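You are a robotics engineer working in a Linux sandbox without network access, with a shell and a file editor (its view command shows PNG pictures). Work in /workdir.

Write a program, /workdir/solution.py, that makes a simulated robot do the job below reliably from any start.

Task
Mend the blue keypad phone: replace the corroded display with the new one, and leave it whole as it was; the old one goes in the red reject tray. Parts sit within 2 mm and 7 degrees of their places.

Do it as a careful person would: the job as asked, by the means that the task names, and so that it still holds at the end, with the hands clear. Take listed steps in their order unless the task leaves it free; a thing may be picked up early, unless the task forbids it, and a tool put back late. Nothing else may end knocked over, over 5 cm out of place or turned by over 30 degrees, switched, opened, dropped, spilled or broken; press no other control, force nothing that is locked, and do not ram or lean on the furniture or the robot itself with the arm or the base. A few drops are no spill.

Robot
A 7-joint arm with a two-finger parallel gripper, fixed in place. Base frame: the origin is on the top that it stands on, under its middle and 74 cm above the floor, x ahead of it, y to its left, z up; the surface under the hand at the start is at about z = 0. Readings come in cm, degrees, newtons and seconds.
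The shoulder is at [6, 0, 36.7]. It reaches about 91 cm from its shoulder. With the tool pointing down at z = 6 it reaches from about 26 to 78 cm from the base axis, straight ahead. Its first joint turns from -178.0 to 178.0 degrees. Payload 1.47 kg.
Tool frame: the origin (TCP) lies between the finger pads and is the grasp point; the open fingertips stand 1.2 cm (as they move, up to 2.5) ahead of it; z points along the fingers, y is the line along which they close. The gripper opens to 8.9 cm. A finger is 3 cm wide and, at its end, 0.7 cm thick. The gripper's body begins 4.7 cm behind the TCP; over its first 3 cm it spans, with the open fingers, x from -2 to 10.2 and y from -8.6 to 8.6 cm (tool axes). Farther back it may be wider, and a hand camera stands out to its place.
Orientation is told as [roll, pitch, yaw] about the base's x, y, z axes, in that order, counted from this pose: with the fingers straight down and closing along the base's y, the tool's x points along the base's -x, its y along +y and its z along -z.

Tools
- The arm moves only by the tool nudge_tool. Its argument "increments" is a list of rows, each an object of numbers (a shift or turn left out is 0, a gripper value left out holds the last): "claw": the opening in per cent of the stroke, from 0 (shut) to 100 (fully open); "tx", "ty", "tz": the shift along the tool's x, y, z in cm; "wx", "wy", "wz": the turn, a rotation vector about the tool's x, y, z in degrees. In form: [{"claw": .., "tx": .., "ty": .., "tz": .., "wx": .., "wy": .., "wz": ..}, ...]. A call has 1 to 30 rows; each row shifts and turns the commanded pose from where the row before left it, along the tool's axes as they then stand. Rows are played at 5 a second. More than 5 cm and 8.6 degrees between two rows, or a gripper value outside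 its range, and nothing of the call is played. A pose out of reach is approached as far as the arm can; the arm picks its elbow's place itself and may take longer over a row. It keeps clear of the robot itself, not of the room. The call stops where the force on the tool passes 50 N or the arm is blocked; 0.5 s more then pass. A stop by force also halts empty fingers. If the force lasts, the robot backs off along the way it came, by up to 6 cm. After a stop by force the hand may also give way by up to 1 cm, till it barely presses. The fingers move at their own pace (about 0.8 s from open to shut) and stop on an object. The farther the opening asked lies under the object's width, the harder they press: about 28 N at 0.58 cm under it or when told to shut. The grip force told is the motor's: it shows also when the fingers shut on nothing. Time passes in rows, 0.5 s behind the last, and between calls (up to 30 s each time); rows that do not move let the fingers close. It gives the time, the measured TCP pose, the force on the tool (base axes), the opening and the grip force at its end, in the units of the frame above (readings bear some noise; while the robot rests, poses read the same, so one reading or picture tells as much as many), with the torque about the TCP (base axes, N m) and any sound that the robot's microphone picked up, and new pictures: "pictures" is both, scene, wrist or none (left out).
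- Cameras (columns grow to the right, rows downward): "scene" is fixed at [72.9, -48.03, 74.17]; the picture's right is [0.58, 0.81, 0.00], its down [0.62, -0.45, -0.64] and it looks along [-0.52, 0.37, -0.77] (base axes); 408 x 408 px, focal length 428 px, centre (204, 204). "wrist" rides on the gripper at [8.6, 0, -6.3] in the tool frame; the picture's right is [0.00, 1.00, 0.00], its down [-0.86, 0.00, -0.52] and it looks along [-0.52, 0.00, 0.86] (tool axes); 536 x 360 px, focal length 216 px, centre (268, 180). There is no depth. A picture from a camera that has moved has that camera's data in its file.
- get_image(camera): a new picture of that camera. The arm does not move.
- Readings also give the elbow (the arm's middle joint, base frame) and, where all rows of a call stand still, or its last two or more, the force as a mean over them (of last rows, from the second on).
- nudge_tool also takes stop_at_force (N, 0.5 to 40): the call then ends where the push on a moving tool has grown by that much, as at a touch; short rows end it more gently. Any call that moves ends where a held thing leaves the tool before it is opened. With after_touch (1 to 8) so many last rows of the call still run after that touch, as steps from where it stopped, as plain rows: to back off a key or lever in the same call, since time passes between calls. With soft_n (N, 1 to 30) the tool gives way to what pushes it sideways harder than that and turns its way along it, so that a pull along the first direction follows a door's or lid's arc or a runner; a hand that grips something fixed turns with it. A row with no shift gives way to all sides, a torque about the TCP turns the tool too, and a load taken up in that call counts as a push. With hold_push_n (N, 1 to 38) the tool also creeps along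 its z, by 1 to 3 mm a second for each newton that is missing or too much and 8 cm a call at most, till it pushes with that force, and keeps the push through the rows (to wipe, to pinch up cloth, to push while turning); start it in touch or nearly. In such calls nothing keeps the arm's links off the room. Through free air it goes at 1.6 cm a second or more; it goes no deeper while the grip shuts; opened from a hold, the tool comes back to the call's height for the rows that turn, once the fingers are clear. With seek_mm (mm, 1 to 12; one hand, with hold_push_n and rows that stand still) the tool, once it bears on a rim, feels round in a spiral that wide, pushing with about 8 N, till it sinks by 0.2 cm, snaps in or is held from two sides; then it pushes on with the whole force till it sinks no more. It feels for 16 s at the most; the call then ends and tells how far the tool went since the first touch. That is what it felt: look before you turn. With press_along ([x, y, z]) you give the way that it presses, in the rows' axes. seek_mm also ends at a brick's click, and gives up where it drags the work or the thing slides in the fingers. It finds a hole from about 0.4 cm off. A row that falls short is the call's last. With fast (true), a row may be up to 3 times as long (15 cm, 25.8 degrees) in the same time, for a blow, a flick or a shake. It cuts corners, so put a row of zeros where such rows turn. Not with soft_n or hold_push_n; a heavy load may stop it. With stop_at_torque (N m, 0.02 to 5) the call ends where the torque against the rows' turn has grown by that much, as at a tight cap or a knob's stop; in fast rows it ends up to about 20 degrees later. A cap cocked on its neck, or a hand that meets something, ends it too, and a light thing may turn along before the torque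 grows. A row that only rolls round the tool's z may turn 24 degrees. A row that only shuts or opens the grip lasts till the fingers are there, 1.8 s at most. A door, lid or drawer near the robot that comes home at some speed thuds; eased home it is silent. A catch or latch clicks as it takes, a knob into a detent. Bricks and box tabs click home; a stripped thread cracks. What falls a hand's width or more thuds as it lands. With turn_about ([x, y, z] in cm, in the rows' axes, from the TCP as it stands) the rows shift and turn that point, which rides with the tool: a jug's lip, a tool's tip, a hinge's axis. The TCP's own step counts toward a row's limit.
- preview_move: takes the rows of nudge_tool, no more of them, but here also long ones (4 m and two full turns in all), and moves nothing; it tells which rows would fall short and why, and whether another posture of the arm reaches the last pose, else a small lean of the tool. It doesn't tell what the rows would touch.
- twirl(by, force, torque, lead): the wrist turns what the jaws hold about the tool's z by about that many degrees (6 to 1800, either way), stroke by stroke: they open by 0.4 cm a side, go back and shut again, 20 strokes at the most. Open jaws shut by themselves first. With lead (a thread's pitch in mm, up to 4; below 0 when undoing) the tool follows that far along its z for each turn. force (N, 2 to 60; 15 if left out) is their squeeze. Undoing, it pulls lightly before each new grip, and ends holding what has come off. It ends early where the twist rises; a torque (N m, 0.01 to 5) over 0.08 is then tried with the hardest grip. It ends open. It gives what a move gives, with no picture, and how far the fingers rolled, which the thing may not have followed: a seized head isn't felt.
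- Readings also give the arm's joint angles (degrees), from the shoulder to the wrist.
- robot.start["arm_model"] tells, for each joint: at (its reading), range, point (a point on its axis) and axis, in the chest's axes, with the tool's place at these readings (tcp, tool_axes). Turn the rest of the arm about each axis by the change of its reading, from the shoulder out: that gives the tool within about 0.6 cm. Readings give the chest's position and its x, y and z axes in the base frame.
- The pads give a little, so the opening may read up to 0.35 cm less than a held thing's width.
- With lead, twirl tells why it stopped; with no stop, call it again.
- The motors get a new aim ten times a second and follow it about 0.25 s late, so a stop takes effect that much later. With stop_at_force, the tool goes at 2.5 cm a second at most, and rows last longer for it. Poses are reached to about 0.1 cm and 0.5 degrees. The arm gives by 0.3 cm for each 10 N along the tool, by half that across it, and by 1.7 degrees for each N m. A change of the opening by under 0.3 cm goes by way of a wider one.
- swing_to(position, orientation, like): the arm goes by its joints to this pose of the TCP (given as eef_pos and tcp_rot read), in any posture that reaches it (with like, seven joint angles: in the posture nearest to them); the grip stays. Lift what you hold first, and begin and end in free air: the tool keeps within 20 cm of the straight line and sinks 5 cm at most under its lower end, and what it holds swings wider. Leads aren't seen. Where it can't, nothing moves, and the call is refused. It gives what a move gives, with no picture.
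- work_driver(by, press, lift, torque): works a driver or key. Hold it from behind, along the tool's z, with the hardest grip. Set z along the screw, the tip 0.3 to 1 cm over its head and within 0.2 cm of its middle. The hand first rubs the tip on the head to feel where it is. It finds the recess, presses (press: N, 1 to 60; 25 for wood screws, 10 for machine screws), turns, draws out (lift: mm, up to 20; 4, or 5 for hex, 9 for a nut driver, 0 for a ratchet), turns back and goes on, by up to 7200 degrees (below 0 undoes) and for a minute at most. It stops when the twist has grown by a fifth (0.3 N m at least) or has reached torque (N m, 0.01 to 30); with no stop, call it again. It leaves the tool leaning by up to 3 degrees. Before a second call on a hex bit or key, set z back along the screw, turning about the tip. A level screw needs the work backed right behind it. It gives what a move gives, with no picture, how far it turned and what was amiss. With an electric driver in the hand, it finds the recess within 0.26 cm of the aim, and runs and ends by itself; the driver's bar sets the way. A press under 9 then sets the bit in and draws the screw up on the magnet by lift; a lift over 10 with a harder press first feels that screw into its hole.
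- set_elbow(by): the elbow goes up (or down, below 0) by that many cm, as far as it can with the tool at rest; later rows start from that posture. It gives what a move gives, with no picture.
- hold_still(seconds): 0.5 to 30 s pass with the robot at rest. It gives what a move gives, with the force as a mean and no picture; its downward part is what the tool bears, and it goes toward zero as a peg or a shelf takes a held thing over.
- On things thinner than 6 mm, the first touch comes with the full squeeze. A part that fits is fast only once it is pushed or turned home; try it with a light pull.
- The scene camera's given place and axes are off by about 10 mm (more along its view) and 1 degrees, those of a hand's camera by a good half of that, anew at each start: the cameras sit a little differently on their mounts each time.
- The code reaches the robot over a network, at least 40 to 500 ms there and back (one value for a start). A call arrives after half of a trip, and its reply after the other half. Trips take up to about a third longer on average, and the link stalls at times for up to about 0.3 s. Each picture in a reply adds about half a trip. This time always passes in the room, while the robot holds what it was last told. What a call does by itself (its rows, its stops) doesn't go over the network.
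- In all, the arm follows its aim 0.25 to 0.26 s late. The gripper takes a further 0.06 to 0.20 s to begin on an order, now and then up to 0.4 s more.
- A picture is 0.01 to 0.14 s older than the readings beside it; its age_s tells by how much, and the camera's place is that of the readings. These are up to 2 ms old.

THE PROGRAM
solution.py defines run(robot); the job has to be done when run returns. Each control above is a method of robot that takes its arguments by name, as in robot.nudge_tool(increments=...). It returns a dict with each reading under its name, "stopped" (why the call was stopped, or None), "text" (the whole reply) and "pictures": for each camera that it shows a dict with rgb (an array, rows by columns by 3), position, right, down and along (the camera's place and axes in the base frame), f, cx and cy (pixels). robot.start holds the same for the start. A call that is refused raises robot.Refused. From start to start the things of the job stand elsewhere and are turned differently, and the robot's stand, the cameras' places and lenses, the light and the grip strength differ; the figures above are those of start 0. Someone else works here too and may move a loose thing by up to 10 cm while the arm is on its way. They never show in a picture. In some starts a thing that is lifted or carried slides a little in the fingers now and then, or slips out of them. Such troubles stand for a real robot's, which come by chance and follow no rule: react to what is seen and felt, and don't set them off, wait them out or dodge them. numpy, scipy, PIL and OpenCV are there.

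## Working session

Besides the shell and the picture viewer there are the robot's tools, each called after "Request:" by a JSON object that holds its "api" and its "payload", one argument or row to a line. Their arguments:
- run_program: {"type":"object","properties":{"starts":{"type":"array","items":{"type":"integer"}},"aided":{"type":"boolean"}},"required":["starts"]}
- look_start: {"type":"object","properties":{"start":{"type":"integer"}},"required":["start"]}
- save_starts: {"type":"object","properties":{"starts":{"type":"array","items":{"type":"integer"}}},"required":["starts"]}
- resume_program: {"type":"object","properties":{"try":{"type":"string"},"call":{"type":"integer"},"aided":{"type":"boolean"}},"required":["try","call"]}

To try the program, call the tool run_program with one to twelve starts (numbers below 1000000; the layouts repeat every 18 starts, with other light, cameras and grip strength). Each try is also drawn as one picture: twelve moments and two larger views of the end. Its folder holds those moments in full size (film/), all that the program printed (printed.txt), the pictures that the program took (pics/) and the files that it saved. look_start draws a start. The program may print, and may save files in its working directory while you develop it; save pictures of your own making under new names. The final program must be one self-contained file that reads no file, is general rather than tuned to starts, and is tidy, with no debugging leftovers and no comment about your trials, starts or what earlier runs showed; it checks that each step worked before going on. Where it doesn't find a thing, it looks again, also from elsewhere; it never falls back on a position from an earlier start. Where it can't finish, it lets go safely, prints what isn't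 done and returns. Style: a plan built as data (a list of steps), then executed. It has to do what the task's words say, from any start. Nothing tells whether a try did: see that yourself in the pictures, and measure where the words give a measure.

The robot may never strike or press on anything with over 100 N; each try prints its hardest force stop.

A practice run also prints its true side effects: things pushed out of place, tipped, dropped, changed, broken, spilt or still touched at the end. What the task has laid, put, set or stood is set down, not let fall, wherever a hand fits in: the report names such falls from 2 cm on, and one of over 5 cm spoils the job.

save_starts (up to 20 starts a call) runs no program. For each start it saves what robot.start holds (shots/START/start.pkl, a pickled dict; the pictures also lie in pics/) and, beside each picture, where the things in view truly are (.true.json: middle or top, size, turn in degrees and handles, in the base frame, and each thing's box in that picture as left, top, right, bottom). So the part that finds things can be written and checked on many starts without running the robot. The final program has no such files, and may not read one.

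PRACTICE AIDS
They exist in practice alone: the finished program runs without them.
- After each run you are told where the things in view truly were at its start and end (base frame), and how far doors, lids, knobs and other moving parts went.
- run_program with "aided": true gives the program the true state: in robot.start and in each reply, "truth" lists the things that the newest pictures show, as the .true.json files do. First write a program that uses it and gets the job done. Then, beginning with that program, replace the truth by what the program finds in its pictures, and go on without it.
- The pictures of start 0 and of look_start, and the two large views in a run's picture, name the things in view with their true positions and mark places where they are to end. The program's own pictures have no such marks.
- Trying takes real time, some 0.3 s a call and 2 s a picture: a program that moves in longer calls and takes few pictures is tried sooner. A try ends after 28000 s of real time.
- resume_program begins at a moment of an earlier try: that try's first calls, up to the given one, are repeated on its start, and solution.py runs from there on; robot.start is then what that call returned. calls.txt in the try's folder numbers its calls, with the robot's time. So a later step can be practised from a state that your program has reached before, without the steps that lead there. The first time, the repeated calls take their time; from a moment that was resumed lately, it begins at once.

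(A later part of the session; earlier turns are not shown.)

```bash
cd /workdir; cat src/p1*.py src/p2*.py
```

```text
"""Mend the blue keypad phone: swap its corroded display for the new one and close it again.

Lengths are in cm, angles in degrees and forces in newtons.  Poses are 4 x 4 matrices in the
robot's base frame.  The frame of a thing lies in the middle of its underside, with x along it.
"""
import contextlib
import itertools
from collections import namedtuple

import cv2
import numpy as np
from scipy.optimize import least_squares
from scipy.spatial.transform import Rotation

RANDOM = np.random.default_rng(1)


class Trouble(Exception):
    """Something that keeps a step from being done."""


class Slip(Trouble):
    """The held part has left the fingers."""


class Lost(Trouble):
    """A thing was not found, wherever it was looked for."""


# ---------------------------------------------------------------- poses

def twist(vector):
    """Pose(s) from a shift and a rotation vector."""
    vector = np.asarray(vector, float)
    result = np.zeros(vector.shape[:-1] + (4, 4))
    result[..., :3, :3] = Rotation.from_rotvec(vector[..., 3:], degrees=True).as_matrix()
    result[..., :3, 3] = vector[..., :3]
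    result[..., 3, 3] = 1
    return result


def pose(x=0.0, y=0.0, z=0.0, roll=0.0, pitch=0.0, yaw=0.0):
    return twist([x, y, z, roll, pitch, yaw])


def inverse(frame):
    return np.linalg.inv(frame)


def offset(origin, frame):
    """Shift and rotation vector that lead from origin to frame, in origin's axes."""
    step = inverse(origin) @ frame
    return np.r_[step[:3, 3], Rotation.from_matrix(step[:3, :3]).as_rotvec(degrees=True)]


def place(frame, points):
    """Points given in a frame (or in many frames), seen from outside it."""
    return points @ np.swapaxes(frame[..., :3, :3], -1, -2) + frame[..., None, :3, 3]


def raised(frame, height):
    return pose(z=height) @ frame


def heading(frame):
    return np.degrees(np.arctan2(frame[1, 0], frame[0, 0]))


def tilt(frame):
    return np.degrees(np.arccos(min(1.0, abs(frame[2, 2]))))


def levelled(frame, height=0.0):
    return pose(frame[0, 3], frame[1, 3], height, yaw=heading(frame))


def distance(first, second):
    return np.linalg.norm(first[:3, 3] - second[:3, 3])


# ---------------------------------------------------------------- what the things look like

# A block's top shows its colour.  Its outline is "sharp" (good for measuring), "faint" or None.
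Block = namedtuple("Block", "colour x y z outline corner", defaults=("sharp", 0.0))


def spaced(low, high, step):
    """Middles of equal cells, about one step long, between low and high."""
    count = max(1, int(round((high - low) / step)))
    return low + (np.arange(count) + 0.5) * (high - low) / count


def rim(block, step):
    """Points along the outline of a block, each with its outward direction."""
    (x0, x1), (y0, y1), corner = block.x, block.y, block.corner
    if 2 * corner >= x1 - x0 - 1e-6:
        angles = np.radians(np.arange(0, 360, 45))
        return [((x0 + x1) / 2 + corner * c, (y0 + y1) / 2 + corner * s, c, s)
                for c, s in zip(np.cos(angles), np.sin(angles))]
    cut = max(corner, 0.15)
    along = spaced(x0 + cut, x1 - cut, step) if x1 - x0 > 2 * cut else []
    across = spaced(y0 + cut, y1 - cut, 0.7 * step) if y1 - y0 > 2 * cut else []
    return ([(x, y, 0, side) for x in along for y, side in ((y0, -1), (y1, 1))]
            + [(x, y, side, 0) for y in across for x, side in ((x0, -1), (x1, 1))])


class Shape:
    """A thing made of blocks: coloured spots and edges to see it by, and solids to keep clear of."""

    def __init__(self, blocks, clue, step, solids=None, frame=np.eye(4)):
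        self.clue, self.frame = clue, frame
        self.solids = np.array([block[1:4] for block in solids or blocks if block.z[1] > block.z[0]])
        spots, colours, edges = [], [], []
        for index, block in enumerate(blocks):
            grain = step / 2 if block.colour == clue and np.ptp(block.x) < 2 * step else step
            for x, y in itertools.product(spaced(*block.x, grain), spaced(*block.y, grain)):
                covered = any(b.x[0] - 0.1 < x < b.x[1] + 0.1 and b.y[0] - 0.1 < y < b.y[1] + 0.1
                              for b in blocks[index + 1:])
                if block.colour and not covered:
                    spots.append((x, y, block.z[1]))
                    colours.append(block.colour)
            for x, y, out_x, out_y in rim(block, 0.7 * step) if block.outline else []:
                wall, sharp = block.z[1] - block.z[0], block.outline == "sharp"
                edges.append((x, y, block.z[1], out_x, out_y, -wall, sharp, index))
                if wall:
                    edges.append((x, y, block.z[0], out_x, out_y, wall, sharp, index))
        edges = np.array(edges)
        self.spots, self.colours = place(frame, np.array(spots)), np.array(colours)
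        self.edges = place(frame, edges[:, :3])
        self.outward = np.c_[edges[:, 3:5], np.zeros(len(edges))] @ frame[:3, :3].T
        self.along = np.cross(frame[:3, 2], self.outward)
        self.wall = edges[:, 5]
        self.sharp = edges[:, 6] > 0
        self.block = edges[:, 7]


def span(first, second):
    return min(first, second), max(first, second)


def slots(height):
    return [Block(None, (x - 0.07, x + 0.07), (-0.65, 0.65), (height, height), "faint")
            for x in (-4.7, -4.3, -3.9, -3.5, -3.1)]


CORNERS = list(itertools.product((-1, 1), repeat=2))
PLATE = Block("dark", (-9, 9), (-5, 5), (0, 0.7), corner=0.6)
SCREWS = [Block(None, span(7.82 * a, 8.4 * a), span(3.82 * b, 4.4 * b), (0.83, 0.83), corner=0.29)
          for a, b in CORNERS]
GUIDES = [Block("amber", span(x0 * a, x1 * a), span(y0 * b, y1 * b), (1.76, 1.76))
          for x0, x1, y0, y1 in ((6.21, 6.66, 1.12, 2.75), (4.53, 6.16, 2.78, 3.25)) for a, b in CORNERS]
FASCIA = Block(None, (-6.1, 6.1), (-2.7, 2.7), (0.8, 2.0), None)
KEYPAD = Block(None, (0.3, 4.9), (-2.1, 2.1), (2.0, 2.5), None)
PINS = [Block(None, (x - 0.15, x + 0.15), (y - 0.15, y + 0.15), (2.0, 2.8), None)
        for x, y in ((-0.3, 1.7), (5.3, -1.3))]
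LID = Block("blue", (-6.1, 6.1), (-2.7, 2.7), (0.07, 0.7), corner=0.8)
TAB = Block("orange", (1.39, 2.14), (-1.03, 1.03), (0.47, 0.47))

PHONE = Shape([PLATE] + SCREWS + [LID._replace(z=(3.37, 4.0))], "blue", 1.0,
              [PLATE, FASCIA, KEYPAD] + PINS + [guide._replace(z=(0.8, 1.8)) for guide in GUIDES])
COVER = Shape([LID, Block("light", (0.7, 3.2), (-0.15, 0.15), (0.8, 0.8), "faint")] + slots(0.8), "blue", 0.8)
HOUSING = Shape([Block("grey", (-6.1, 6.1), (-2.7, 2.7), (-0.1, 1.34), corner=0.8),
                 Block(None, (-0.9, -0.06), (-1.9, 1.9), (1.4, 1.9), None),
                 Block("purple", (-0.06, 4.5), (-1.9, 1.9), (1.4, 1.87))] + slots(1.4), "purple", 0.8)
BOARD = Shape([Block("red", (-5.5, 5.7), (-2.25, 2.25), (0, 0.04)),
               Block("light", (-2.2, 0.2), (-1.9, 0.7), (0.32, 0.32)),
               Block("light", (1.1, 3.7), (0.06, 1.75), (0.26, 0.26)),
               Block(None, (-4.7, -2.9), (-0.9, 0.9), (0.1, 0.6), None),
               Block("dark", (-4.2, -3.4), (-0.4, 0.4), (0.6, 0.6), None)], "red", 0.7)
OLD_DISPLAY = Shape([Block("stained", (-2.2, 2.2), (-1.9, 1.9), (-0.03, 0.41)), TAB], "orange", 0.5)
NEW_DISPLAY = Shape([Block("light", (-2.2, 2.2), (-1.9, 1.9), (-0.03, 0.41)), TAB], "orange", 0.5)
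STAND = Shape([Block("light", (-3.5, 3.5), (-3.0, 3.0), (0, 0.5)),
               Block("light", (-1.6, 1.6), (-1.2, 1.2), (0.5, 1.1))], "light", 1.0)
TRAY = Shape([Block("red", (-6, 6), (-4.5, 4.5), (0, 2.0), corner=1.0)], "red", 1.0,
             [Block(None, (-6, 6), (-4.5, 4.5), (0, 0.4))]
             + [Block(None, span(5.6 * a, 6 * a), (-4.5, 4.5), (0, 2.0)) for a in (-1, 1)]
             + [Block(None, (-6, 6), span(4.1 * a, 4.5 * a), (0, 2.0)) for a in (-1, 1)])
LEAFLET = Shape([Block("table", (-21, 21), (-3, 0), (0, 0), None),
                 Block("paper", (-21, 21), (0.1, 9.7), (0, 0), "faint"),
                 Block("dark", (-14.5, -5.3), (3.3, 6.7), (0, 0), None),
                 Block("blue", (-13.5, -6.7), (5.5, 7.7), (0, 0), None),
                 Block("dark", (4.0, 16.3), (1.4, 8.2), (0, 0)),
                 Block("blue", (5.9, 14.3), (2.9, 6.7), (0, 0))], "blue", 1.2,
                [Block(None, (-21, 21), (0, 30.5), (-8, 0))], pose(roll=61))


# ---------------------------------------------------------------- seeing

# Ranges of log(red / green), log(blue / green) and log brightness, counted from the table top's,
# then the width of the fade beyond them and the weight of that colour as evidence.
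PALETTE = {
    "table": ((-0.03, 0.05), (-0.07, 0.04), (-0.9, 0.3), 0.04, 1.0),
    "paper": ((-0.09, 0.0), (0.06, 0.19), (-0.45, 0.7), 0.04, 1.0),
    "light": ((-0.1, 0.0), (0.06, 0.22), (-0.8, 0.7), 0.06, 1.0),
    "grey": ((-0.12, -0.03), (0.12, 0.26), (-0.95, 0.1), 0.06, 1.0),
    "dark": ((-0.18, 0.0), (0.12, 0.4), (-3.0, -0.85), 0.1, 1.0),
    "blue": ((-0.6, -0.26), (0.45, 0.9), (-1.7, 0.1), 0.12, 1.5),
    "purple": ((0.03, 0.5), (0.3, 1.0), (-1.7, 0.1), 0.1, 2.0),
    "red": ((0.4, 1.5), (-0.15, 0.25), (-1.9, 0.1), 0.15, 1.5),
    "orange": ((0.27, 0.6), (-1.4, -0.15), (-1.2, 0.3), 0.1, 3.0),
    "rust": ((0.14, 0.4), (-0.35, -0.05), (-1.5, -0.4), 0.06, 1.0),
    "verdigris": ((-0.55, -0.18), (-0.08, 0.16), (-1.4, -0.1), 0.06, 1.0),
}
TABLE_TONE = np.array([0.08, -0.2, 5.15])
FAINT_EDGE = 0.035
REACH = 85


def tones(rgb):
    logs = np.log(rgb + 8.0)
    return np.dstack([logs[..., 0] - logs[..., 1], logs[..., 2] - logs[..., 1], logs.mean(axis=2)])


def sample(image, pixels, method=cv2.INTER_LINEAR):
    """Values of an image at a 2-D array of pixel places; zero outside it."""
    return cv2.remap(image, (pixels - 0.5).astype(np.float32), None, method)


class Camera:
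    """What has been learnt about a camera: the error of its given pose and the table's tone in it."""

    def __init__(self):
        self.error = np.eye(4)
        self.table = TABLE_TONE.copy()


class View:
    """One picture, with the maps that poses are judged by."""

    def __init__(self, picture, camera):
        self.camera = camera
        self.given = np.eye(4)
        self.given[:3, :3] = Rotation.from_matrix(
            np.array([picture[axis] for axis in ("right", "down", "along")]).T).as_matrix()
        self.given[:3, 3] = picture["position"]
        self.focal, self.centre = picture["f"], np.array([picture["cx"], picture["cy"]])
        self.rgb = cv2.GaussianBlur(np.asarray(picture["rgb"], np.float32), (0, 0), 0.6)
        self.tones = tones(self.rgb)
        self.open = np.ones(self.rgb.shape[:2], np.float32)
        self.maps = {}

    @property
    def frame(self):
        return self.given @ self.camera.error

    def project(self, points, frame=np.eye(4), eye=None):
        seen = place(inverse(self.frame if eye is None else eye) @ frame, points)
        return np.where(seen[..., 2:] > 0.5,
                        self.centre + self.focal * seen[..., :2] / np.maximum(seen[..., 2:], 0.5), -99.0)

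    def lift(self, pixels, height):
        """Points at the given heights that show at these pixels; nan where there are none."""
        rays = np.c_[(pixels - self.centre) / self.focal, np.ones(len(pixels))] @ self.frame[:3, :3].T
        reach = (height - self.frame[2, 3]) / np.where(rays[:, 2] < -0.05, rays[:, 2], np.nan)
        return self.frame[:3, 3] + rays * reach[:, None]

    def hide(self, corners, margin):
        """Leave out the part of the picture that a convex body covers."""
        seen = place(inverse(self.frame), corners)
        ahead, behind = seen[seen[:, 2] > 0.5, None], seen[seen[:, 2] <= 0.5]
        if not len(ahead):
            return
        cuts = ahead + (behind - ahead) * ((0.5 - ahead[..., 2]) / (behind - ahead)[..., 2])[..., None]
        seen = np.concatenate([ahead[:, 0], cuts.reshape(-1, 3)])
        hull = cv2.convexHull(np.round(self.centre + self.focal * seen[:, :2] / seen[:, 2:]).astype(np.int32))
        cv2.fillConvexPoly(self.open, hull, 0)
        cv2.polylines(self.open, [hull], True, 0, 2 * margin + 1)
        self.maps.clear()

    def learn_table(self, phone):
        """Take the table's tone from a ring around the phone's fixture."""
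        ring = np.array([(x, y, 0) for x, y, _, _ in rim(PLATE._replace(x=(-12, 12), y=(-8, 8)), 0.5)])
        pixels = self.project(ring, phone)
        found = sample(self.tones, pixels[None])[0]
        found = found[self.shows(pixels) & (np.abs(found - TABLE_TONE) < [0.2, 0.25, 1.0]).all(axis=1)]
        if len(found) > 20:
            self.camera.table = np.median(found, axis=0)
            self.maps.clear()

    def shows(self, pixels):
        return sample(self.open, pixels[None])[0] > 0.99

    def reference(self):
        """Tone of the table top in this picture, whose exposure may differ from the last one's."""
        if "reference" not in self.maps:
            alike = np.abs(self.tones[..., :2] - self.camera.table[:2]).max(axis=2) < 0.04
            level = np.percentile(self.tones[alike, 2], 65) if alike.mean() > 0.03 else self.camera.table[2]
            self.maps["reference"] = np.r_[self.camera.table[:2], level].astype(np.float32)
        return self.maps["reference"]

    def share(self, colour):
        """From 0 to 1, how well each pixel matches a colour."""
        if colour == "stained":
            stains = np.maximum(self.share("rust"), self.share("verdigris"))
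            return cv2.dilate(cv2.blur(stains, (2, 2)), np.ones((7, 7)))
        *ranges, fade, _ = PALETTE[colour]
        low, high = np.array(ranges, np.float32).T + self.reference()
        beyond = np.maximum(low - self.tones, self.tones - high) * np.float32([1, 1, 0.3])
        return np.clip(1 - beyond.max(axis=2) / fade, 0, 1)

    def evidence(self, colour, blur):
        """From -1 to 1, how much each pixel speaks for a colour; 0 where the hand is in the way."""
        if (colour, blur) not in self.maps:
            self.maps[colour, blur] = cv2.GaussianBlur((2 * self.share(colour) - 1) * self.open, (0, 0), blur)
        return self.maps[colour, blur]

    def contrast(self, blur):
        """Products of the picture's gradients (xx, xy, yy), which give the contrast across any line."""
        if blur not in self.maps:
            smooth = cv2.GaussianBlur(self.rgb, (0, 0), blur) * (1 + blur) / np.exp(self.reference()[2]) / 2
            down, right = np.gradient(smooth, axis=(0, 1))
            products = np.dstack([(a * b).mean(axis=2) for a, b in ((right, right), (right, down), (down, down))])
            self.maps[blur] = np.where(self.open[..., None] > 0, products,
                                       np.float32([1, 0, 1]) * FAINT_EDGE ** 2).astype(np.float32)
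        return self.maps[blur]


def visible_edges(shape, frame, view):
    """Indices of the edge points that a view shows, with their pixels and the edges' normals there."""
    pixels = view.project(shape.edges, frame)
    run = view.project(shape.edges + 0.05 * shape.along, frame) - pixels
    normals = run[:, ::-1] * [1, -1] / np.maximum(np.linalg.norm(run, axis=1, keepdims=True), 1e-9)
    other_end = view.project(shape.edges + shape.wall[:, None] * shape.frame[:3, 2], frame)
    wall_pixels = np.abs(((other_end - pixels) * normals).sum(axis=1))
    facing = ((place(inverse(frame), view.frame[None, :3, 3]) - shape.edges) * shape.outward).sum(axis=1) > 0
    seen = np.where(shape.wall > 0, facing, (shape.wall == 0) | ~facing | (wall_pixels > 3.5))
    index = np.flatnonzero(seen & view.shows(pixels + 3 * normals) & view.shows(pixels - 3 * normals))
    return index, pixels[index], normals[index]


def colour_score(shape, frames, view, blur):
    pixels = view.project(shape.spots, frames)
    total, weights = 0.0, 0.0
    for colour in np.unique(shape.colours):
        chosen = shape.colours == colour
        weight = PALETTE[colour][-1] if colour in PALETTE else 1.0
        total = total + weight * sample(view.evidence(colour, blur), pixels[:, chosen]).sum(axis=1)
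        weights += weight * chosen.sum()
    return total / weights


def edge_score(shape, frames, view, blur):
    """Mean contrast, from 0 to 1, across the edges; the first frame decides which of them show."""
    index, _, normals = visible_edges(shape, frames[0], view)
    if len(index) < 8:
        return np.zeros(len(frames))
    products = sample(view.contrast(blur), view.project(shape.edges[index], frames))
    mix = np.c_[normals[:, 0] ** 2, 2 * normals[:, 0] * normals[:, 1], normals[:, 1] ** 2]
    strength = np.sqrt(np.maximum((products * mix).sum(axis=2), 0))
    return (strength / (strength + FAINT_EDGE)).mean(axis=1)


def match(shape, frames, views, blur):
    """How well a shape in each of these poses explains the views: about 1 if it is there, 0 if not."""
    return np.mean([0.5 * colour_score(shape, frames, view, blur) + edge_score(shape, frames, view, blur)
                    for view in views], axis=0)


def climb(shape, start, views, spread, rounds=8, count=250):
    """Random search around a pose, narrowing round by round."""
    best, cover = np.zeros(6), np.diag(np.square(spread))
    for blur in np.geomspace(3.0, 0.8, 3).repeat(rounds // 3 + 1)[-rounds:]:
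        trials = RANDOM.multivariate_normal(best, cover, count)
        trials[0] = best
        scores = match(shape, start @ twist(trials), views, blur) - 0.002 * np.square(trials / spread).sum(axis=1)
        elite = trials[np.argsort(-scores)[:count // 12]]
        best = elite[:count // 25].mean(axis=0)
        cover = 0.8 * (elite - best).T @ (elite - best) / len(elite) + 0.15 * cover
    return start @ twist(best)


def measure_edges(shape, frame, view, reach):
    """Edge points of the shape, with the places and normals of the picture's edges next to them."""
    index, pixels, normals = visible_edges(shape, frame, view)
    keep = shape.sharp[index]
    index, pixels, normals = index[keep], pixels[keep], normals[keep]
    if not len(index):
        return index, pixels, normals
    steps = np.arange(-reach - 1, reach + 1.01, 0.25)
    lines = pixels[:, None] + steps[:, None] * normals[:, None]
    sideways = (normals[:, ::-1] * [1, -1])[:, None]
    profile = np.mean([sample(view.rgb, lines + s * sideways, cv2.INTER_CUBIC) for s in (-1.5, 0, 1.5)], axis=0)
    slope = np.linalg.norm(profile[:, 4:] - profile[:, :-4], axis=2) / np.exp(view.reference()[2])
    before, middle, after, steps = slope[:, :-2], slope[:, 1:-1], slope[:, 2:], steps[3:-3]
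    merit = np.where((middle >= before) & (middle > after), middle * np.exp(-np.square(steps / reach)), 0)
    row, peak = np.arange(len(index)), merit.argmax(axis=1)
    bend = np.minimum((before - 2 * middle + after)[row, peak], -1e-9)
    shift = steps[peak] + 0.125 * np.clip((before - after)[row, peak] / bend, -1, 1)
    keep = merit[row, peak] > FAINT_EDGE
    return index[keep], (pixels + shift[:, None] * normals)[keep], normals[keep]


def edge_errors(shape, frame, view, measured, eye=None):
    index, pixels, normals = measured
    return ((view.project(shape.edges[index], frame, eye) - pixels) * normals).sum(axis=1)


def polish(shape, frame, views, prior, spread):
    """Least-squares fit of the edges, held to a prior pose as firmly as its spread says."""
    for reach in (2.5, 2.0, 1.5):
        measured = [measure_edges(shape, frame, view, reach) for view in views]

        def errors(step):
            trial = frame @ twist(step)
            misses = np.concatenate([edge_errors(shape, trial, *pair) for pair in zip(views, measured)])
            return np.r_[misses / np.sqrt(np.hypot(misses, 0.5) / 0.5), offset(prior, trial) / spread]

        frame = frame @ twist(least_squares(errors, np.zeros(6), x_scale=[1, 1, 1, 10, 10, 10], max_nfev=8).x)
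    return frame


def quality(shape, frame, views):
    return match(shape, frame[None], views, 0.8)[0]


def track(shape, start, views, spread):
    """Pose of a shape that should be near the given one, and how well it matches there."""
    frame = polish(shape, climb(shape, start, views, np.array(spread)), views, start, np.array(spread))
    return frame, quality(shape, frame, views)


def guesses(shape, view, heights, count=4000):
    """Level poses, turned at random, that put the shape's telling colour where the view has it."""
    _, blobs = cv2.connectedComponents((view.evidence(shape.clue, 0.8) > 0.2).astype(np.uint8))
    rows, columns = np.nonzero(blobs)
    if not len(rows):
        return np.zeros((0, 4, 4))
    odds = np.bincount(blobs.ravel())[blobs[rows, columns]] ** -0.5
    chosen = RANDOM.choice(len(rows), count, p=odds / odds.sum())
    frames = twist(np.outer(RANDOM.uniform(-180, 180, count), [0, 0, 0, 0, 0, 1]))
    arms = np.einsum("kij,kj->ki", frames[:, :3, :3], RANDOM.choice(shape.spots[shape.colours == shape.clue], count))
    levels = RANDOM.choice(heights, count) + arms[:, 2]
    frames[:, :3, 3] = view.lift(np.c_[columns[chosen], rows[chosen]] + 0.5, levels) - arms
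    return frames[np.hypot(frames[:, 0, 3], frames[:, 1, 3]) < REACH]


def search(shape, view, heights, spread, count=3):
    """Likely poses of a shape anywhere in a view, best first, each with its quality."""
    trials, found = guesses(shape, view, heights), []
    if not len(trials):
        return found
    trials = trials[np.argsort(-colour_score(shape, trials, view, 2.0))[:150]].repeat(12, axis=0)
    trials = trials @ twist(RANDOM.normal(size=(len(trials), 6)) * spread)
    trials = trials[np.argsort(-colour_score(shape, trials, view, 1.5))]
    while len(trials) and len(found) < count:
        first = trials[0]
        found.append(track(shape, first, [view], spread))
        near = np.linalg.norm(trials[:, :2, 3] - first[:2, 3], axis=1) < np.ptp(shape.spots[:, 1])
        trials = trials[~near | (trials[:, :3, 0] @ first[:3, 0] < 0.7)]
    return sorted(found, key=lambda result: -result[1])


def calibrate(views, phone):
    """Fit the camera's error and the phone's pose to views from several sides; gives the pose."""
    camera, slack = views[0].camera, np.array([0.6, 0.6, 0.6, 0.8, 0.8, 0.8])
    frames = [track(PHONE, phone, [view], (0.8, 0.8, 0.5, 1, 1, 2))[0] for view in views]
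    for _ in range(3):
        measured = [measure_edges(PHONE, frame, view, 1.5) for frame, view in zip(frames, views)]

        def errors(step):
            error, trial = camera.error @ twist(step[:6]), phone @ pose(step[6], step[7], yaw=step[8])
            misses = [edge_errors(PHONE, trial, view, edges, view.given @ error)
                      for view, edges in zip(views, measured)]
            return np.concatenate([*misses, 0.3 * offset(np.eye(4), error) / slack])

        step = least_squares(errors, np.zeros(9), loss="soft_l1", f_scale=0.4).x
        camera.error, phone = camera.error @ twist(step[:6]), phone @ pose(step[6], step[7], yaw=step[8])
        frames = [phone] * len(views)
    return phone
```

```bash
cd /workdir; cat src/p3.py src/p4.py
```

```text
# ---------------------------------------------------------------- the hand, its reach and its room

STROKE = 8.9
SHOULDER = np.array([6.0, 0.0, 36.7])
DOWN = pose(roll=180)
SINK = np.array([0, 0, -1.0])
HAND = [((-2.2, 2.2), (-4.8, 4.8), (-8, -4.7)), ((-3.2, 3.2), (-4.8, 4.8), (-14, -8)),      # palm
        ((-5.2, -2), (-1.9, 1.9), (-13.2, -7.7)), ((-1, 1), (-5.9, 5.9), (-16.2, -14)),    # fittings
        ((7, 10.6), (-1.6, 1.6), (-9.3, -5.5)), ((3, 8), (-0.7, 0.7), (-12.5, -7.7)),      # camera
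        ((-4.2, 4.2), (-1.8, 1.8), (-30, -12)), ((-1.8, 1.8), (-4.2, 4.2), (-30, -12))]    # wrist
FINGER = [(1.5, 0.7, 0, 1.2), (1.5, 1.3, 1.2, 3.7), (1.2, 2.7, 3.7, 4.8), (1.2, 4.1, 4.8, 8.5)]
PEDESTAL = [((-13.3, 13.3), (-11.3, 21), (6.3, 10)), ((-8, 8), (-8, 8), (0, 6.3)), ((0, 12), (-6, 6), (10, 45))]
Boxes = namedtuple("Boxes", "centres axes halves")


def fingertip(width):
    """How far the fingertips stand ahead of the TCP at this opening."""
    return np.interp(width, [0, 2.67, 4.01, 4.87, 5.81, 7.1, STROKE], [2.43, 2.5, 2.42, 2.33, 2.15, 1.85, 1.22])


def fingers(width):
    tip, gap = fingertip(width), width / 2
    return [((-half, half), span(side * gap, side * (gap + thickness)), (tip - back, tip - front))
            for side in (-1, 1) for half, thickness, front, back in FINGER]


def corners(extent):
    return np.array(list(itertools.product(*extent)), float)


def boxes(frames, extents, margin=0.0):
    """The boxes that these extents make in each of the frames."""
    frames, extents = np.reshape(frames, (-1, 4, 4)), np.asarray(extents, float)
    return Boxes(place(frames, extents.mean(axis=2)).reshape(-1, 3),
                 frames[:, :3, :3].repeat(len(extents), axis=0),
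                 np.tile(np.ptp(extents, axis=2) / 2 + margin, (len(frames), 1)))


def collides(frames, extents, obstacles, margin=0.0):
    """For each frame, whether a box that rides on it meets an obstacle (separating axis test)."""
    riders = boxes(frames, extents, margin)
    sizes = [np.einsum("kij,kj->ki", np.abs(group.axes), group.halves) for group in (riders, obstacles)]
    gaps = obstacles.centres - riders.centres[:, None]
    i, j = np.nonzero((np.abs(gaps) < sizes[0][:, None] + sizes[1]).all(axis=2))
    own, other = riders.axes[i].swapaxes(1, 2), obstacles.axes[j].swapaxes(1, 2)
    axes = np.concatenate([own, other, np.cross(own[:, :, None], other[:, None]).reshape(-1, 9, 3)], axis=1)
    depth = (np.abs(axes @ riders.axes[i]) @ riders.halves[i][..., None]
             + np.abs(axes @ obstacles.axes[j]) @ obstacles.halves[j][..., None]
             - np.abs(axes @ gaps[i, j][..., None]))
    hit = np.zeros(len(riders.centres), bool)
    hit[i[(depth > -1e-9).all(axis=(1, 2))]] = True
    return hit.reshape(-1, len(extents)).any(axis=1)


def in_reach(frames):
    """Whether the arm can fold enough for each tool pose, without its elbow sticking far out behind."""
    upper_arm, forearm, hand, wrist_offset = 29.8, 35.1, 24.7, 7.6
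    axis = frames[:, :3, 2]
    wrist = frames[:, :3, 3] - hand * axis - SHOULDER
    aside = wrist - axis * (wrist * axis).sum(axis=1, keepdims=True)
    wrist -= wrist_offset * aside / np.linalg.norm(aside, axis=1, keepdims=True)
    gap = np.linalg.norm(wrist, axis=1)
    bend = np.arccos(np.clip((upper_arm ** 2 + gap ** 2 - forearm ** 2) / (2 * upper_arm * gap), -1, 1))
    overhang = -upper_arm * np.cos(np.arcsin(wrist[:, 2] / gap) + bend)
    return (gap > 14.1) & (gap < 61) & (overhang < 12) & (np.abs(polar(frames)[:, 5]) < 168)


# ---------------------------------------------------------------- ways for the hand

def polar(frames):
    """Bearing, radius and height about the first joint, two leans, and the camera's turn from outward."""
    x, y = frames[..., 0, 3] - SHOULDER[0], frames[..., 1, 3] - SHOULDER[1]
    bearing = np.degrees(np.arctan2(y, x))[..., None]
    turns = Rotation.from_matrix((twist(bearing * [0, 0, 0, 0, 0, -1]) @ frames @ DOWN)[..., :3, :3])
    return np.concatenate([bearing, np.stack([np.hypot(x, y), frames[..., 2, 3]], axis=-1),
                           turns.as_euler("XYZ", degrees=True)], axis=-1)


def from_polar(stations):
    swing = Rotation.from_rotvec(stations[..., :1] * [0, 0, 1], degrees=True)
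    points = swing.apply(stations[..., [1, 0, 2]] * [1, 0, 1]) + SHOULDER * [1, 1, 0]
    turns = swing * Rotation.from_euler("XYZ", stations[..., 3:], degrees=True)
    return twist(np.concatenate([points, turns.as_rotvec(degrees=True)], axis=-1)) @ DOWN


def effort(first, second):
    """Length of the way between polar stations, with four degrees counting as a centimetre."""
    change = second - first
    arc = np.radians(change[..., 0]) * np.maximum(first[..., 1], second[..., 1])
    turn = np.linalg.norm(change[..., 3:] + change[..., :1] * [0, 0, 1], axis=-1)
    return np.maximum(np.hypot(arc, np.hypot(change[..., 1], change[..., 2])), turn / 4)


def steps(first, second):
    """Closely spaced stations that lead from the first one to the second."""
    return np.linspace(first, second, int(1.25 * effort(first, second)) + 2)[1:]


def legs(stations):
    return [from_polar(steps(*ends)) for ends in zip(stations, stations[1:]) if effort(*ends) > 0.01]


def plain_routes(first, last, rise):
    """Routes between two stations: the direct one first, then higher and farther from the base."""
    routes = {}
    for lift, radius in itertools.product((-50, 0, rise / 2, rise), (0, 20, 23, 27, 33)):
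        level = max(first[2], last[2]) + lift
        out, back = (np.r_[end[0], max(end[1], radius), max(end[2], level), end[3:]] for end in (first, last))
        for turn in ([], [np.r_[out[:3], back[3:]]], [np.r_[back[:3], out[3:]]]):
            stations = np.array([first, out, *turn, back, last])
            routes[stations.tobytes()] = stations
    return sorted(routes.values(), key=lambda route: effort(route[:-1], route[1:]).sum() + 3 * route[:, 2].max())


def winding_route(first, last, rise, is_free):
    """A route through a narrow place, or None: trees grow at random from both ends until they meet."""
    low = np.minimum(first, last) - [20, 6, 0, 12, 12, 120]
    high = np.maximum(first, last) + [20, 8, rise, 12, 12, 120]
    trees = [[first]], [[last]]

    def grow(tree, aim):
        branch = tree[np.argmin(effort(np.array([branch[-1] for branch in tree]), aim))]
        stations = steps(branch[-1], aim)
        count = np.argmin([*is_free(stations), False])
        if count:
            tree.append([*branch, stations[count - 1]])
        return count > 0, count == len(stations)

    for turn in range(500):
        own, other = trees if turn % 2 else trees[::-1]
        if grow(own, RANDOM.uniform(low, high))[0] and grow(other, own[-1][-1])[1]:
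            route, rest = [first], trees[0][-1][1:] + trees[1][-1][-2::-1]
            while rest:
                skip = max(i for i, stop in enumerate(rest) if i == 0 or is_free(steps(route[-1], stop)).all())
                route, rest = route + [rest[skip]], rest[skip + 1:]
            return route
    return None


def line(start, goal, step):
    """Evenly spaced poses on the straight line from start to goal."""
    change = offset(start, goal)
    count = int(max(np.linalg.norm(change[:3]) / step, np.linalg.norm(change[3:]) / 4)) + 1
    return start @ twist(np.outer(np.arange(1, count + 1) / count, change))


def thinned(start, frames, step, turn):
    """As few of the frames as keep every step and turn within these limits."""
    kept = [start]
    for frame, following in zip(frames, frames[1:]):
        change = offset(kept[-1], following)
        if np.linalg.norm(change[:3]) > step or np.linalg.norm(change[3:]) > turn:
            kept.append(frame)
    return kept[1:] + [frames[-1]]


# ---------------------------------------------------------------- the robot

class Arm:
    """The robot's controls in terms of poses, with its latest readings."""

    def __init__(self, robot):
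        self.robot = robot
        self.wrist, self.scene = Camera(), Camera()
        self.snaps = 0
        self.read(robot.start)

    def listen(self, reply):
        self.snaps += any(row.startswith("heard") and "snap" in row for row in reply["text"].splitlines())
        return reply

    def read(self, reply):
        turn = Rotation.from_euler("xyz", reply["tcp_rot"], degrees=True).as_rotvec(degrees=True)
        self.pose = twist(np.r_[reply["eef_pos"], turn]) @ pose(pitch=180)
        self.width, self.joints = reply["width"], np.array(reply["joint angles"])
        self.listen(reply)

    def rows(self, frames):
        return [dict(zip(("tx", "ty", "tz", "wx", "wy", "wz"), map(float, offset(before, after))))
                for before, after in zip([self.pose, *frames], frames)]

    def play(self, rows, **options):
        """Play rows; tells whether they were stopped."""
        for first in range(0, len(rows), 30):
            reply = self.robot.nudge_tool(increments=rows[first:first + 30], **options)
            self.read(reply)
            if reply["stopped"]:
                if "left the tool" in reply["stopped"]:
                    raise Slip("the part slipped out of the fingers")
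                return True
        return False

    def follow(self, frames):
        if self.play(self.rows(frames)) or distance(self.pose, frames[-1]) > 0.8:
            raise Trouble("the hand did not get where it was sent")

    def move(self, goal, step=1.0):
        self.follow(line(self.pose, goal, step))

    def drive(self, way, step):
        """Follow the legs of a route, with a short rest at each corner so that it is not cut."""
        frames = [self.pose]
        for leg in way:
            frames += thinned(frames[-1], leg, step, 8) + [leg[-1]]
        if way:
            self.follow(frames[1:-1])

    def can_drive(self, way):
        frames = np.concatenate([self.pose[None], *way])
        for coarseness in (1, 1.5, 2.5, 4):
            sparse = thinned(self.pose, frames, 4 * coarseness, 15 * coarseness)
            if len(sparse) <= 30:
                return "would fall short" not in self.listen(self.robot.preview_move(increments=self.rows(sparse)))
        return False

    def feel(self, goal, direction, beyond, force=2.5):
        """Go to a pose and a little beyond, slowly at the end, until a touch; tells whether one came."""
        near, far = (pose(*(length * np.asarray(direction))) @ goal for length in (-0.5, beyond))
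        if (near[:3, 3] - self.pose[:3, 3]) @ direction > 0:
            frames = [*line(self.pose, near, 0.45), *line(near, far, 0.1)]
        else:
            frames = line(self.pose, far, 0.1)
        return self.play(self.rows(frames), stop_at_force=force)

    def shift(self, vector):
        """The row for a shift that is given in the base frame."""
        return dict(zip(("tx", "ty", "tz"), map(float, vector @ self.pose[:3, :3])))

    def sink(self, depth, force=2.5):
        """Go straight down in steps so small that the hand keeps its line; tells whether it touched."""
        return self.play([self.shift(0.1 * SINK)] * round(depth / 0.1), stop_at_force=force)

    def line_up(self, goal, held):
        """Dip to a goal for the held part from just above, until the part is right on it."""
        self.move(raised(goal @ inverse(held), 0.3))
        touched = self.sink(0.3)
        for _ in range(6):
            miss = goal[:3, 3] - (self.pose @ held)[:3, 3]
            if touched or np.hypot(*miss[:2]) < 0.035:
                return
            touched = self.play([self.shift(miss * [0.6, 0.6, 1] - 0.3 * SINK)] + [self.shift(0.1 * SINK)] * 3,
                                stop_at_force=2.5)

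    def is_wound(self):
        """Whether elbow or wrist have wandered far out of the arm's upright plane."""
        return np.abs(self.joints[[2, 4]]).max() > 40

    def straighten(self):
        """Swing them back into it; the tool ends where it began."""
        bearing, *_, turn = polar(self.pose)
        angles = Rotation.from_matrix((self.pose @ pose(pitch=180))[:3, :3]).as_euler("xyz", degrees=True)
        with contextlib.suppress(self.robot.Refused):
            self.read(self.robot.swing_to(position=self.pose[:3, 3].tolist(), orientation=angles.tolist(),
                                          like=[float(bearing), 0, 0, 160, 0, 20, -float(turn)]))

    def set_opening(self, width):
        self.play([{"claw": float(np.clip(100 * width / STROKE, 0, 100))}] * 2)

    def view(self, picture):
        """A picture of the wrist camera, with the fingers and the robot's own platform left out."""
        view = View(picture, self.wrist)
        view.hide(corners(PEDESTAL[0]), 2)
        for extent in fingers(self.width):
            view.hide(place(self.pose, corners(extent)), 4)
        return view

    def look(self):
        return self.view(self.listen(self.robot.get_image(camera="wrist"))["pictures"]["wrist"])

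    def look_from_afar(self):
        return View(self.listen(self.robot.get_image(camera="scene"))["pictures"]["scene"], self.scene)


# ---------------------------------------------------------------- the things and how to hold them

# A grip closes on "width" with the fingertips "tip" above the part's underside, at (x, y) in its frame.
# It closes across the part, or "endwise".  The hand may "lean" about the line of closing, or stand "skew" so that
# the part turns as the fingers close.  With "feel" the fingertips first touch down on what is below.
Grip = namedtuple("Grip", "width tip x y endwise lean skew feel cost", defaults=(0.0, 0.0, False, 0, 0, False, 0.0))
# A grasp adds the tool's pose in the part's frame, the part's pose in the tool's once held, and the opening.
Grasp = namedtuple("Grasp", "grip frame held opening")


def long_grips(width, tips):
    return [Grip(width, tip, x, cost=abs(x) + rank) for rank, tip in enumerate(tips)
            for x in (0, -1.2, 1.2, -2.5, 2.5, -4, 4)]


BOARD_GRIPS = (long_grips(4.5, (-0.35, -0.15)) + [Grip(2.6, 0.12, -1.0, -0.6, feel=True, cost=2.5)]
               + [Grip(4.5, 0.05, lean=lean, feel=True, cost=5) for lean in (-20, 20)])
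DISPLAY_GRIPS = [Grip(width, tip, x, 0, endwise, lean, skew, False,
                      endwise + abs(x) + 2 * rank + abs(skew) / 4 + (1 + abs(lean) / 15 if lean else 0))
                 for width, endwise in ((3.8, False), (4.4, True))
                 for lean in (0, *range(-50, -5, 5), *range(10, 55, 5))
                 for rank, tip in enumerate((-0.45, 0.08) if lean else (0.15, 0.3))
                 for x in (0, -0.8, 0.8, -1.5, 1.5) for skew in (0, -8, 8)]


def grasps(grips):
    """Grasps for each grip, from either end and with a wide or narrow opening, sorted by width and opening."""
    groups = {}
    for grip, side, play in itertools.product(grips, (0, 180), (1.0, 0.5)):
        anchor = 1.5 * np.clip(grip.lean / 45, -1, 1)
        height = grip.tip + (1.5 - abs(anchor)) * np.sin(np.radians(abs(grip.lean)))
        spot = pose(yaw=90 * grip.endwise) @ pose(grip.x, grip.y, height, yaw=side)
        hand = pose(pitch=grip.lean) @ DOWN @ pose(x=-anchor, z=-fingertip(grip.width))
        grasp = Grasp(grip._replace(cost=grip.cost + 2 * (1 - play)), spot @ pose(yaw=grip.skew) @ hand,
                      inverse(spot @ hand), grip.width + play + abs(grip.skew) / 30)
        groups.setdefault((grip.width, grasp.opening), []).append(grasp)
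    return groups


def fits_phone(grip):
    """Whether a part held this way can be put into the phone."""
    return not (grip.endwise or grip.lean or grip.skew or grip.feel) and abs(grip.x) < 0.3 * grip.width


class Seat:
    """A part's place in the phone, and how the hand camera saw it there from the tool pose that took it out."""

    def __init__(self, frame, latches=False):
        self.frame, self.latches = frame, latches
        self.seen = self.tool = None


class Thing:
    """Something on the bench: its look, its latest pose, the heights at which it may lie flat, and its seat."""

    def __init__(self, name, shape, margin=0.05, grips=(), seat=None, levels=()):
        self.name, self.shape, self.margin = name, shape, margin
        self.grasps, self.seat = grasps(grips), seat
        self.levels = np.array([0, *levels, *([seat.frame[2, 3]] if seat else [])])
        self.frame = None
        self.sure = self.seated = False

    def resting(self, frame):
        """The level pose that a measured one stands for, if the thing lies flat on something known; else None."""
        height = self.levels[np.argmin(np.abs(self.levels - frame[2, 3]))]
        return levelled(frame, height) if abs(height - frame[2, 3]) < 0.2 and tilt(frame) < 4.5 else None

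    def solids(self):
        return self.frame @ self.shape.frame, self.shape.solids

    def corners(self):
        frame, extents = self.solids()
        return place(frame, np.concatenate([corners(extent) for extent in extents]))


Load = namedtuple("Load", "part grasp held")
TRAY_FLOOR, STAND_TOP, BATTERY_TOP = 0.4, 1.27, 2.0
BACK = pose(z=-3.5)
CELL = 0.5
CRUISE = 2.9


class Bench:
    """Where everything is, and where there is room."""

    def __init__(self):
        window = Seat(pose(-3, 0, 2.0))
        self.phone = Thing("phone", PHONE)
        self.cover = Thing("battery cover", COVER, 0.05, long_grips(5.6, (0.1, 0.4)), Seat(pose(z=3.3), True))
        self.housing = Thing("inner housing", HOUSING, 0.05, long_grips(5.4, (0.4, 0.8)), Seat(pose(z=1.9), True))
        self.board = Thing("circuit board", BOARD, 0.05, BOARD_GRIPS, Seat(pose(z=2.5)), [BATTERY_TOP])
        self.old_display = Thing("corroded display", OLD_DISPLAY, 0.05, DISPLAY_GRIPS, window, [TRAY_FLOOR])
        self.new_display = Thing("new display", NEW_DISPLAY, 0.05, DISPLAY_GRIPS, window, [STAND_TOP])
        self.stand = Thing("display stand", STAND, 0.1)
        self.tray = Thing("reject tray", TRAY, 0.3)
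        self.leaflet = Thing("leaflet", LEAFLET, 1.0)
        self.things = list(vars(self).values())
        marks = np.arange(-REACH, REACH, CELL)
        self.cells = np.dstack([*np.meshgrid(marks, marks), np.zeros((len(marks),) * 2)])
        self.table = np.zeros(self.cells.shape[:2], bool)

    def others(self, thing):
        return [other for other in self.things if other is not thing and other.frame is not None]

    def obstacles(self, skip=None, floor=0.0, margin=0.0):
        groups = [boxes(np.eye(4), PEDESTAL, max(margin, 0.3)),
                  boxes(np.eye(4), [((-200, 200), (-200, 200), (-10, floor))])]
        groups += [boxes(*thing.solids(), max(margin, thing.margin)) for thing in self.others(skip)]
        return Boxes(*map(np.concatenate, zip(*groups)))

    def has_room(self, tools, part, *widths):
        """For each tool pose, whether the hand can be there with its fingers at these openings."""
        hand = HAND + [extent for width in widths for extent in fingers(width)]
        return in_reach(tools) & ~collides(tools, hand, self.obstacles(part))

    def passable(self, tools, width, load):
        """For each tool pose, whether hand and load pass well clear of everything, and above all loose things."""
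        obstacles = self.obstacles(load and load.part, CRUISE, 0.35)
        blocked = collides(tools, HAND + fingers(width), obstacles)
        if load:
            blocked |= collides(tools @ load.held, load.part.shape.solids, obstacles)
        return in_reach(tools) & ~blocked

    def free_grasps(self, part):
        """The grasps for which the hand has room on its way in, each with its cost."""
        for (width, opening), group in part.grasps.items():
            tools = part.frame @ np.array([grasp.frame for grasp in group])
            free = np.flatnonzero(self.has_room(tools, part, width, opening))
            for back in (3.5, 2.2, 1.0):
                free = free[self.has_room(tools[free] @ pose(z=-back), part, opening)] if len(free) else free
            if len(free):
                bulk = HAND + [extent for extent in fingers(opening) if extent[2][1] < 0]
                tight = sum(1.0 * collides(tools[free], bulk, self.obstacles(part), gap) for gap in (0.3, 0.6, 1.0))
                costs = tight + np.abs(polar(tools[free])[:, 5]) / 60
                yield from ((group[index].grip.cost + cost, group[index]) for index, cost in zip(free, costs))

    def ways(self, start, goal, width, load=None):
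        """Free ways from start to goal, low ones first.  A hand that starts in a tight spot may work out of it."""
        first, last = polar(start), polar(goal)

        def is_free(stations):
            free = self.passable(from_polar(stations), width, load)
            return free | ((effort(first, stations) < 3) & (np.cumsum(free) == 0) & tight_start & free.any())

        tight_start, tight_goal = ~self.passable(np.array([start, goal]), width, load)
        for rise in () if tight_goal else (1.0, 4.0, 12.0) if load else (12.0,):
            plain = (route for route in plain_routes(first, last, rise)
                     if is_free(np.concatenate([steps(*ends) for ends in zip(route, route[1:])])).all())
            yield from map(legs, itertools.islice(plain, 0, 7, 3))
            route = winding_route(first, last, rise, is_free)
            if route:
                yield legs(route)

    def over(self, tool, load, way_in=SINK):
        """The nearest pose back along the way in at which the load can be carried, or None."""
        tools = twist(np.outer(np.arange(1.0, 5, 0.1), [*-way_in, 0, 0, 0])) @ tool
        free = np.flatnonzero(self.passable(tools, load.grasp.grip.width, load))
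        return tools[free[1]] if len(free) > 1 else None

    def chart(self, view):
        """Note where a view shows bare table top."""
        pixels = view.project(self.cells.reshape(-1, 3)).reshape(*self.table.shape, 2)
        steep = np.linalg.norm(self.cells - view.frame[:3, 3], axis=2) < 2.5 * view.frame[2, 3]
        self.table |= steep & (sample(view.evidence("table", 1.0), pixels) > 0.3)

    def room(self, part, frames, taken=()):
        """How far the part, lying in each of these poses, would be from other things and the table's edge."""
        free = cv2.morphologyEx(self.table.astype(np.uint8), cv2.MORPH_CLOSE, np.ones((3, 3)))
        for outline in [thing.corners() for thing in self.others(part)] + list(taken):
            cv2.fillConvexPoly(free, cv2.convexHull(np.round((outline[:, :2] + REACH) / CELL).astype(np.int32)), 0)
        gaps = CELL * cv2.distanceTransform(free, cv2.DIST_L2, 5)
        return sample(gaps, (place(frames, part.shape.edges[::2])[..., :2] + REACH) / CELL + 0.5).min(axis=1)

    def parking(self, part, taken=()):
        """Free places on the table for a part, the best first: near, roomy and in line with the phone."""
        marks = np.arange(-42, 42, 1.5)
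        spots = np.array(list(itertools.product(marks, marks, [0], [0], [0], (0, -35, 35, -70, 70, 90, 180))))
        frames = self.phone.frame @ twist(spots)
        room = self.room(part, frames, taken)
        detour = np.linalg.norm(frames[:, :2, 3] - part.frame[:2, 3], axis=1) + np.hypot(*spots[:, :2].T)
        radius, wanted = polar(frames @ DOWN)[:, 1], 1.7 + np.ptp(part.shape.edges[:, 0]) / 7
        cost = detour / 2 + 5 * np.maximum(0, wanted - room) + np.abs(spots[:, 5]) / 5 + np.maximum(0, 26 - radius)
        usable = np.flatnonzero((room > 1.5) & (radius > 22))
        return frames[usable[np.argsort(cost[usable])][:1500]]


# ---------------------------------------------------------------- where parts are to go

class Target:
    """A place for a part: the poses that will do, and a test whether the part is there."""
    base = None
    exact = False

    def __init__(self, bench, part):
        self.bench, self.part = bench, part

    def approaches(self, goals, load):
        """Goals at which the hand has room, no two alike, each with the tool pose to carry the load to."""
        bench, grasp = self.bench, load.grasp
        tools = raised(goals @ inverse(load.held), 0.1 if self.exact else 0.6)
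        goals = goals[bench.has_room(tools, self.part, grasp.grip.width, grasp.opening)
                      & bench.has_room(tools @ BACK, self.part, grasp.opening)
                      & (self.exact | (np.abs(polar(tools)[:, 5]) < 120))]
        while len(goals):
            goal = goals[0]
            over = bench.over(goal @ inverse(load.held), load)
            if over is not None:
                yield goal, over
            apart = np.linalg.norm(goals[:, :3, 3] - goal[:3, 3], axis=1)
            goals = goals[(apart > 0.9) | (goals[:, :3, 0] @ goal[:3, 0] < 0.9)]


class OnTable(Target):
    def goals(self):
        """The cover leaves the nearest place to the housing, which comes out after it."""
        bench, taken = self.bench, []
        if self.part is bench.cover and bench.housing.seated:
            taken = [place(spot, HOUSING.edges) for spot in bench.parking(bench.housing)[:1]]
        return bench.parking(self.part, taken)

    def reached(self):
        frame = self.part.frame
        return frame[2, 3] < 0.25 and tilt(frame) < 3 and self.bench.room(self.part, frame[None])[0] > 1.0


class OnBattery(Target):
    """The thin board rests on the battery, where the fingers can get below its edges again."""
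    REST = pose(1.8, 0, BATTERY_TOP)

    def __init__(self, bench, part):
        super().__init__(bench, part)
        self.base = bench.housing

    def goals(self):
        return np.array([self.base.frame @ self.REST @ pose(yaw=yaw) for yaw in (0, 180)])

    def reached(self):
        x, y, z = offset(self.base.frame @ self.REST, self.part.frame)[:3]
        return abs(x) < 1.5 and abs(y) < 1.0 and abs(z) < 0.3 and tilt(self.part.frame) < 3


class InTray(Target):
    def __init__(self, bench, part):
        super().__init__(bench, part)
        self.base = bench.tray

    def inside(self, frames, margin):
        outline = place(inverse(self.base.frame) @ frames, self.part.shape.edges)
        return (np.abs(outline) < [5.7 - margin, 4.2 - margin, 1.6]).all(axis=(-2, -1))

    def goals(self):
        """Poses near the tray's middle first.  Tipped onto one end, the part can go where the hand must lean."""
        spots = np.array(list(itertools.product(np.arange(-3, 3.1, 0.75), np.arange(-1.5, 1.6, 0.75), [0],
                                                [0], [0], range(0, 360, 30))))
        tips = np.array([0, -10, 10, -20, 20, -30, 30])
        rests = np.array([pose(z=TRAY_FLOOR + 2.2 * np.sin(np.radians(abs(tip))), pitch=tip) for tip in tips])
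        level = self.base.frame @ twist(spots)
        turn = np.degrees(np.arccos(np.clip(level[:, :3, 0] @ self.part.frame[:3, 0], -1, 1)))
        cost = (np.hypot(*spots[:, :2].T) + turn / 60)[:, None] + np.abs(tips) / 8
        usable = self.inside(level, 0.7)
        return (level[usable, None] @ rests).reshape(-1, 4, 4)[np.argsort(cost[usable].ravel())]

    def reached(self):
        return self.inside(self.part.frame, -0.3) and self.part.frame[2, 3] > TRAY_FLOOR / 2


class InPhone(Target):
    exact = True

    def goals(self):
        return (self.bench.phone.frame @ self.part.seat.frame)[None]

    def miss(self, frame):
        """By how much a pose is off the seat: sideways and upward at the worst point, and upward on average."""
        edges = self.part.shape.edges
        shift = place(inverse(self.part.seat.seen) @ frame, edges) - edges
        return np.linalg.norm(shift[:, :2], axis=1).max(), shift[:, 2].max(), shift[:, 2].mean()

    def reached(self):
        return self.part.seated
```

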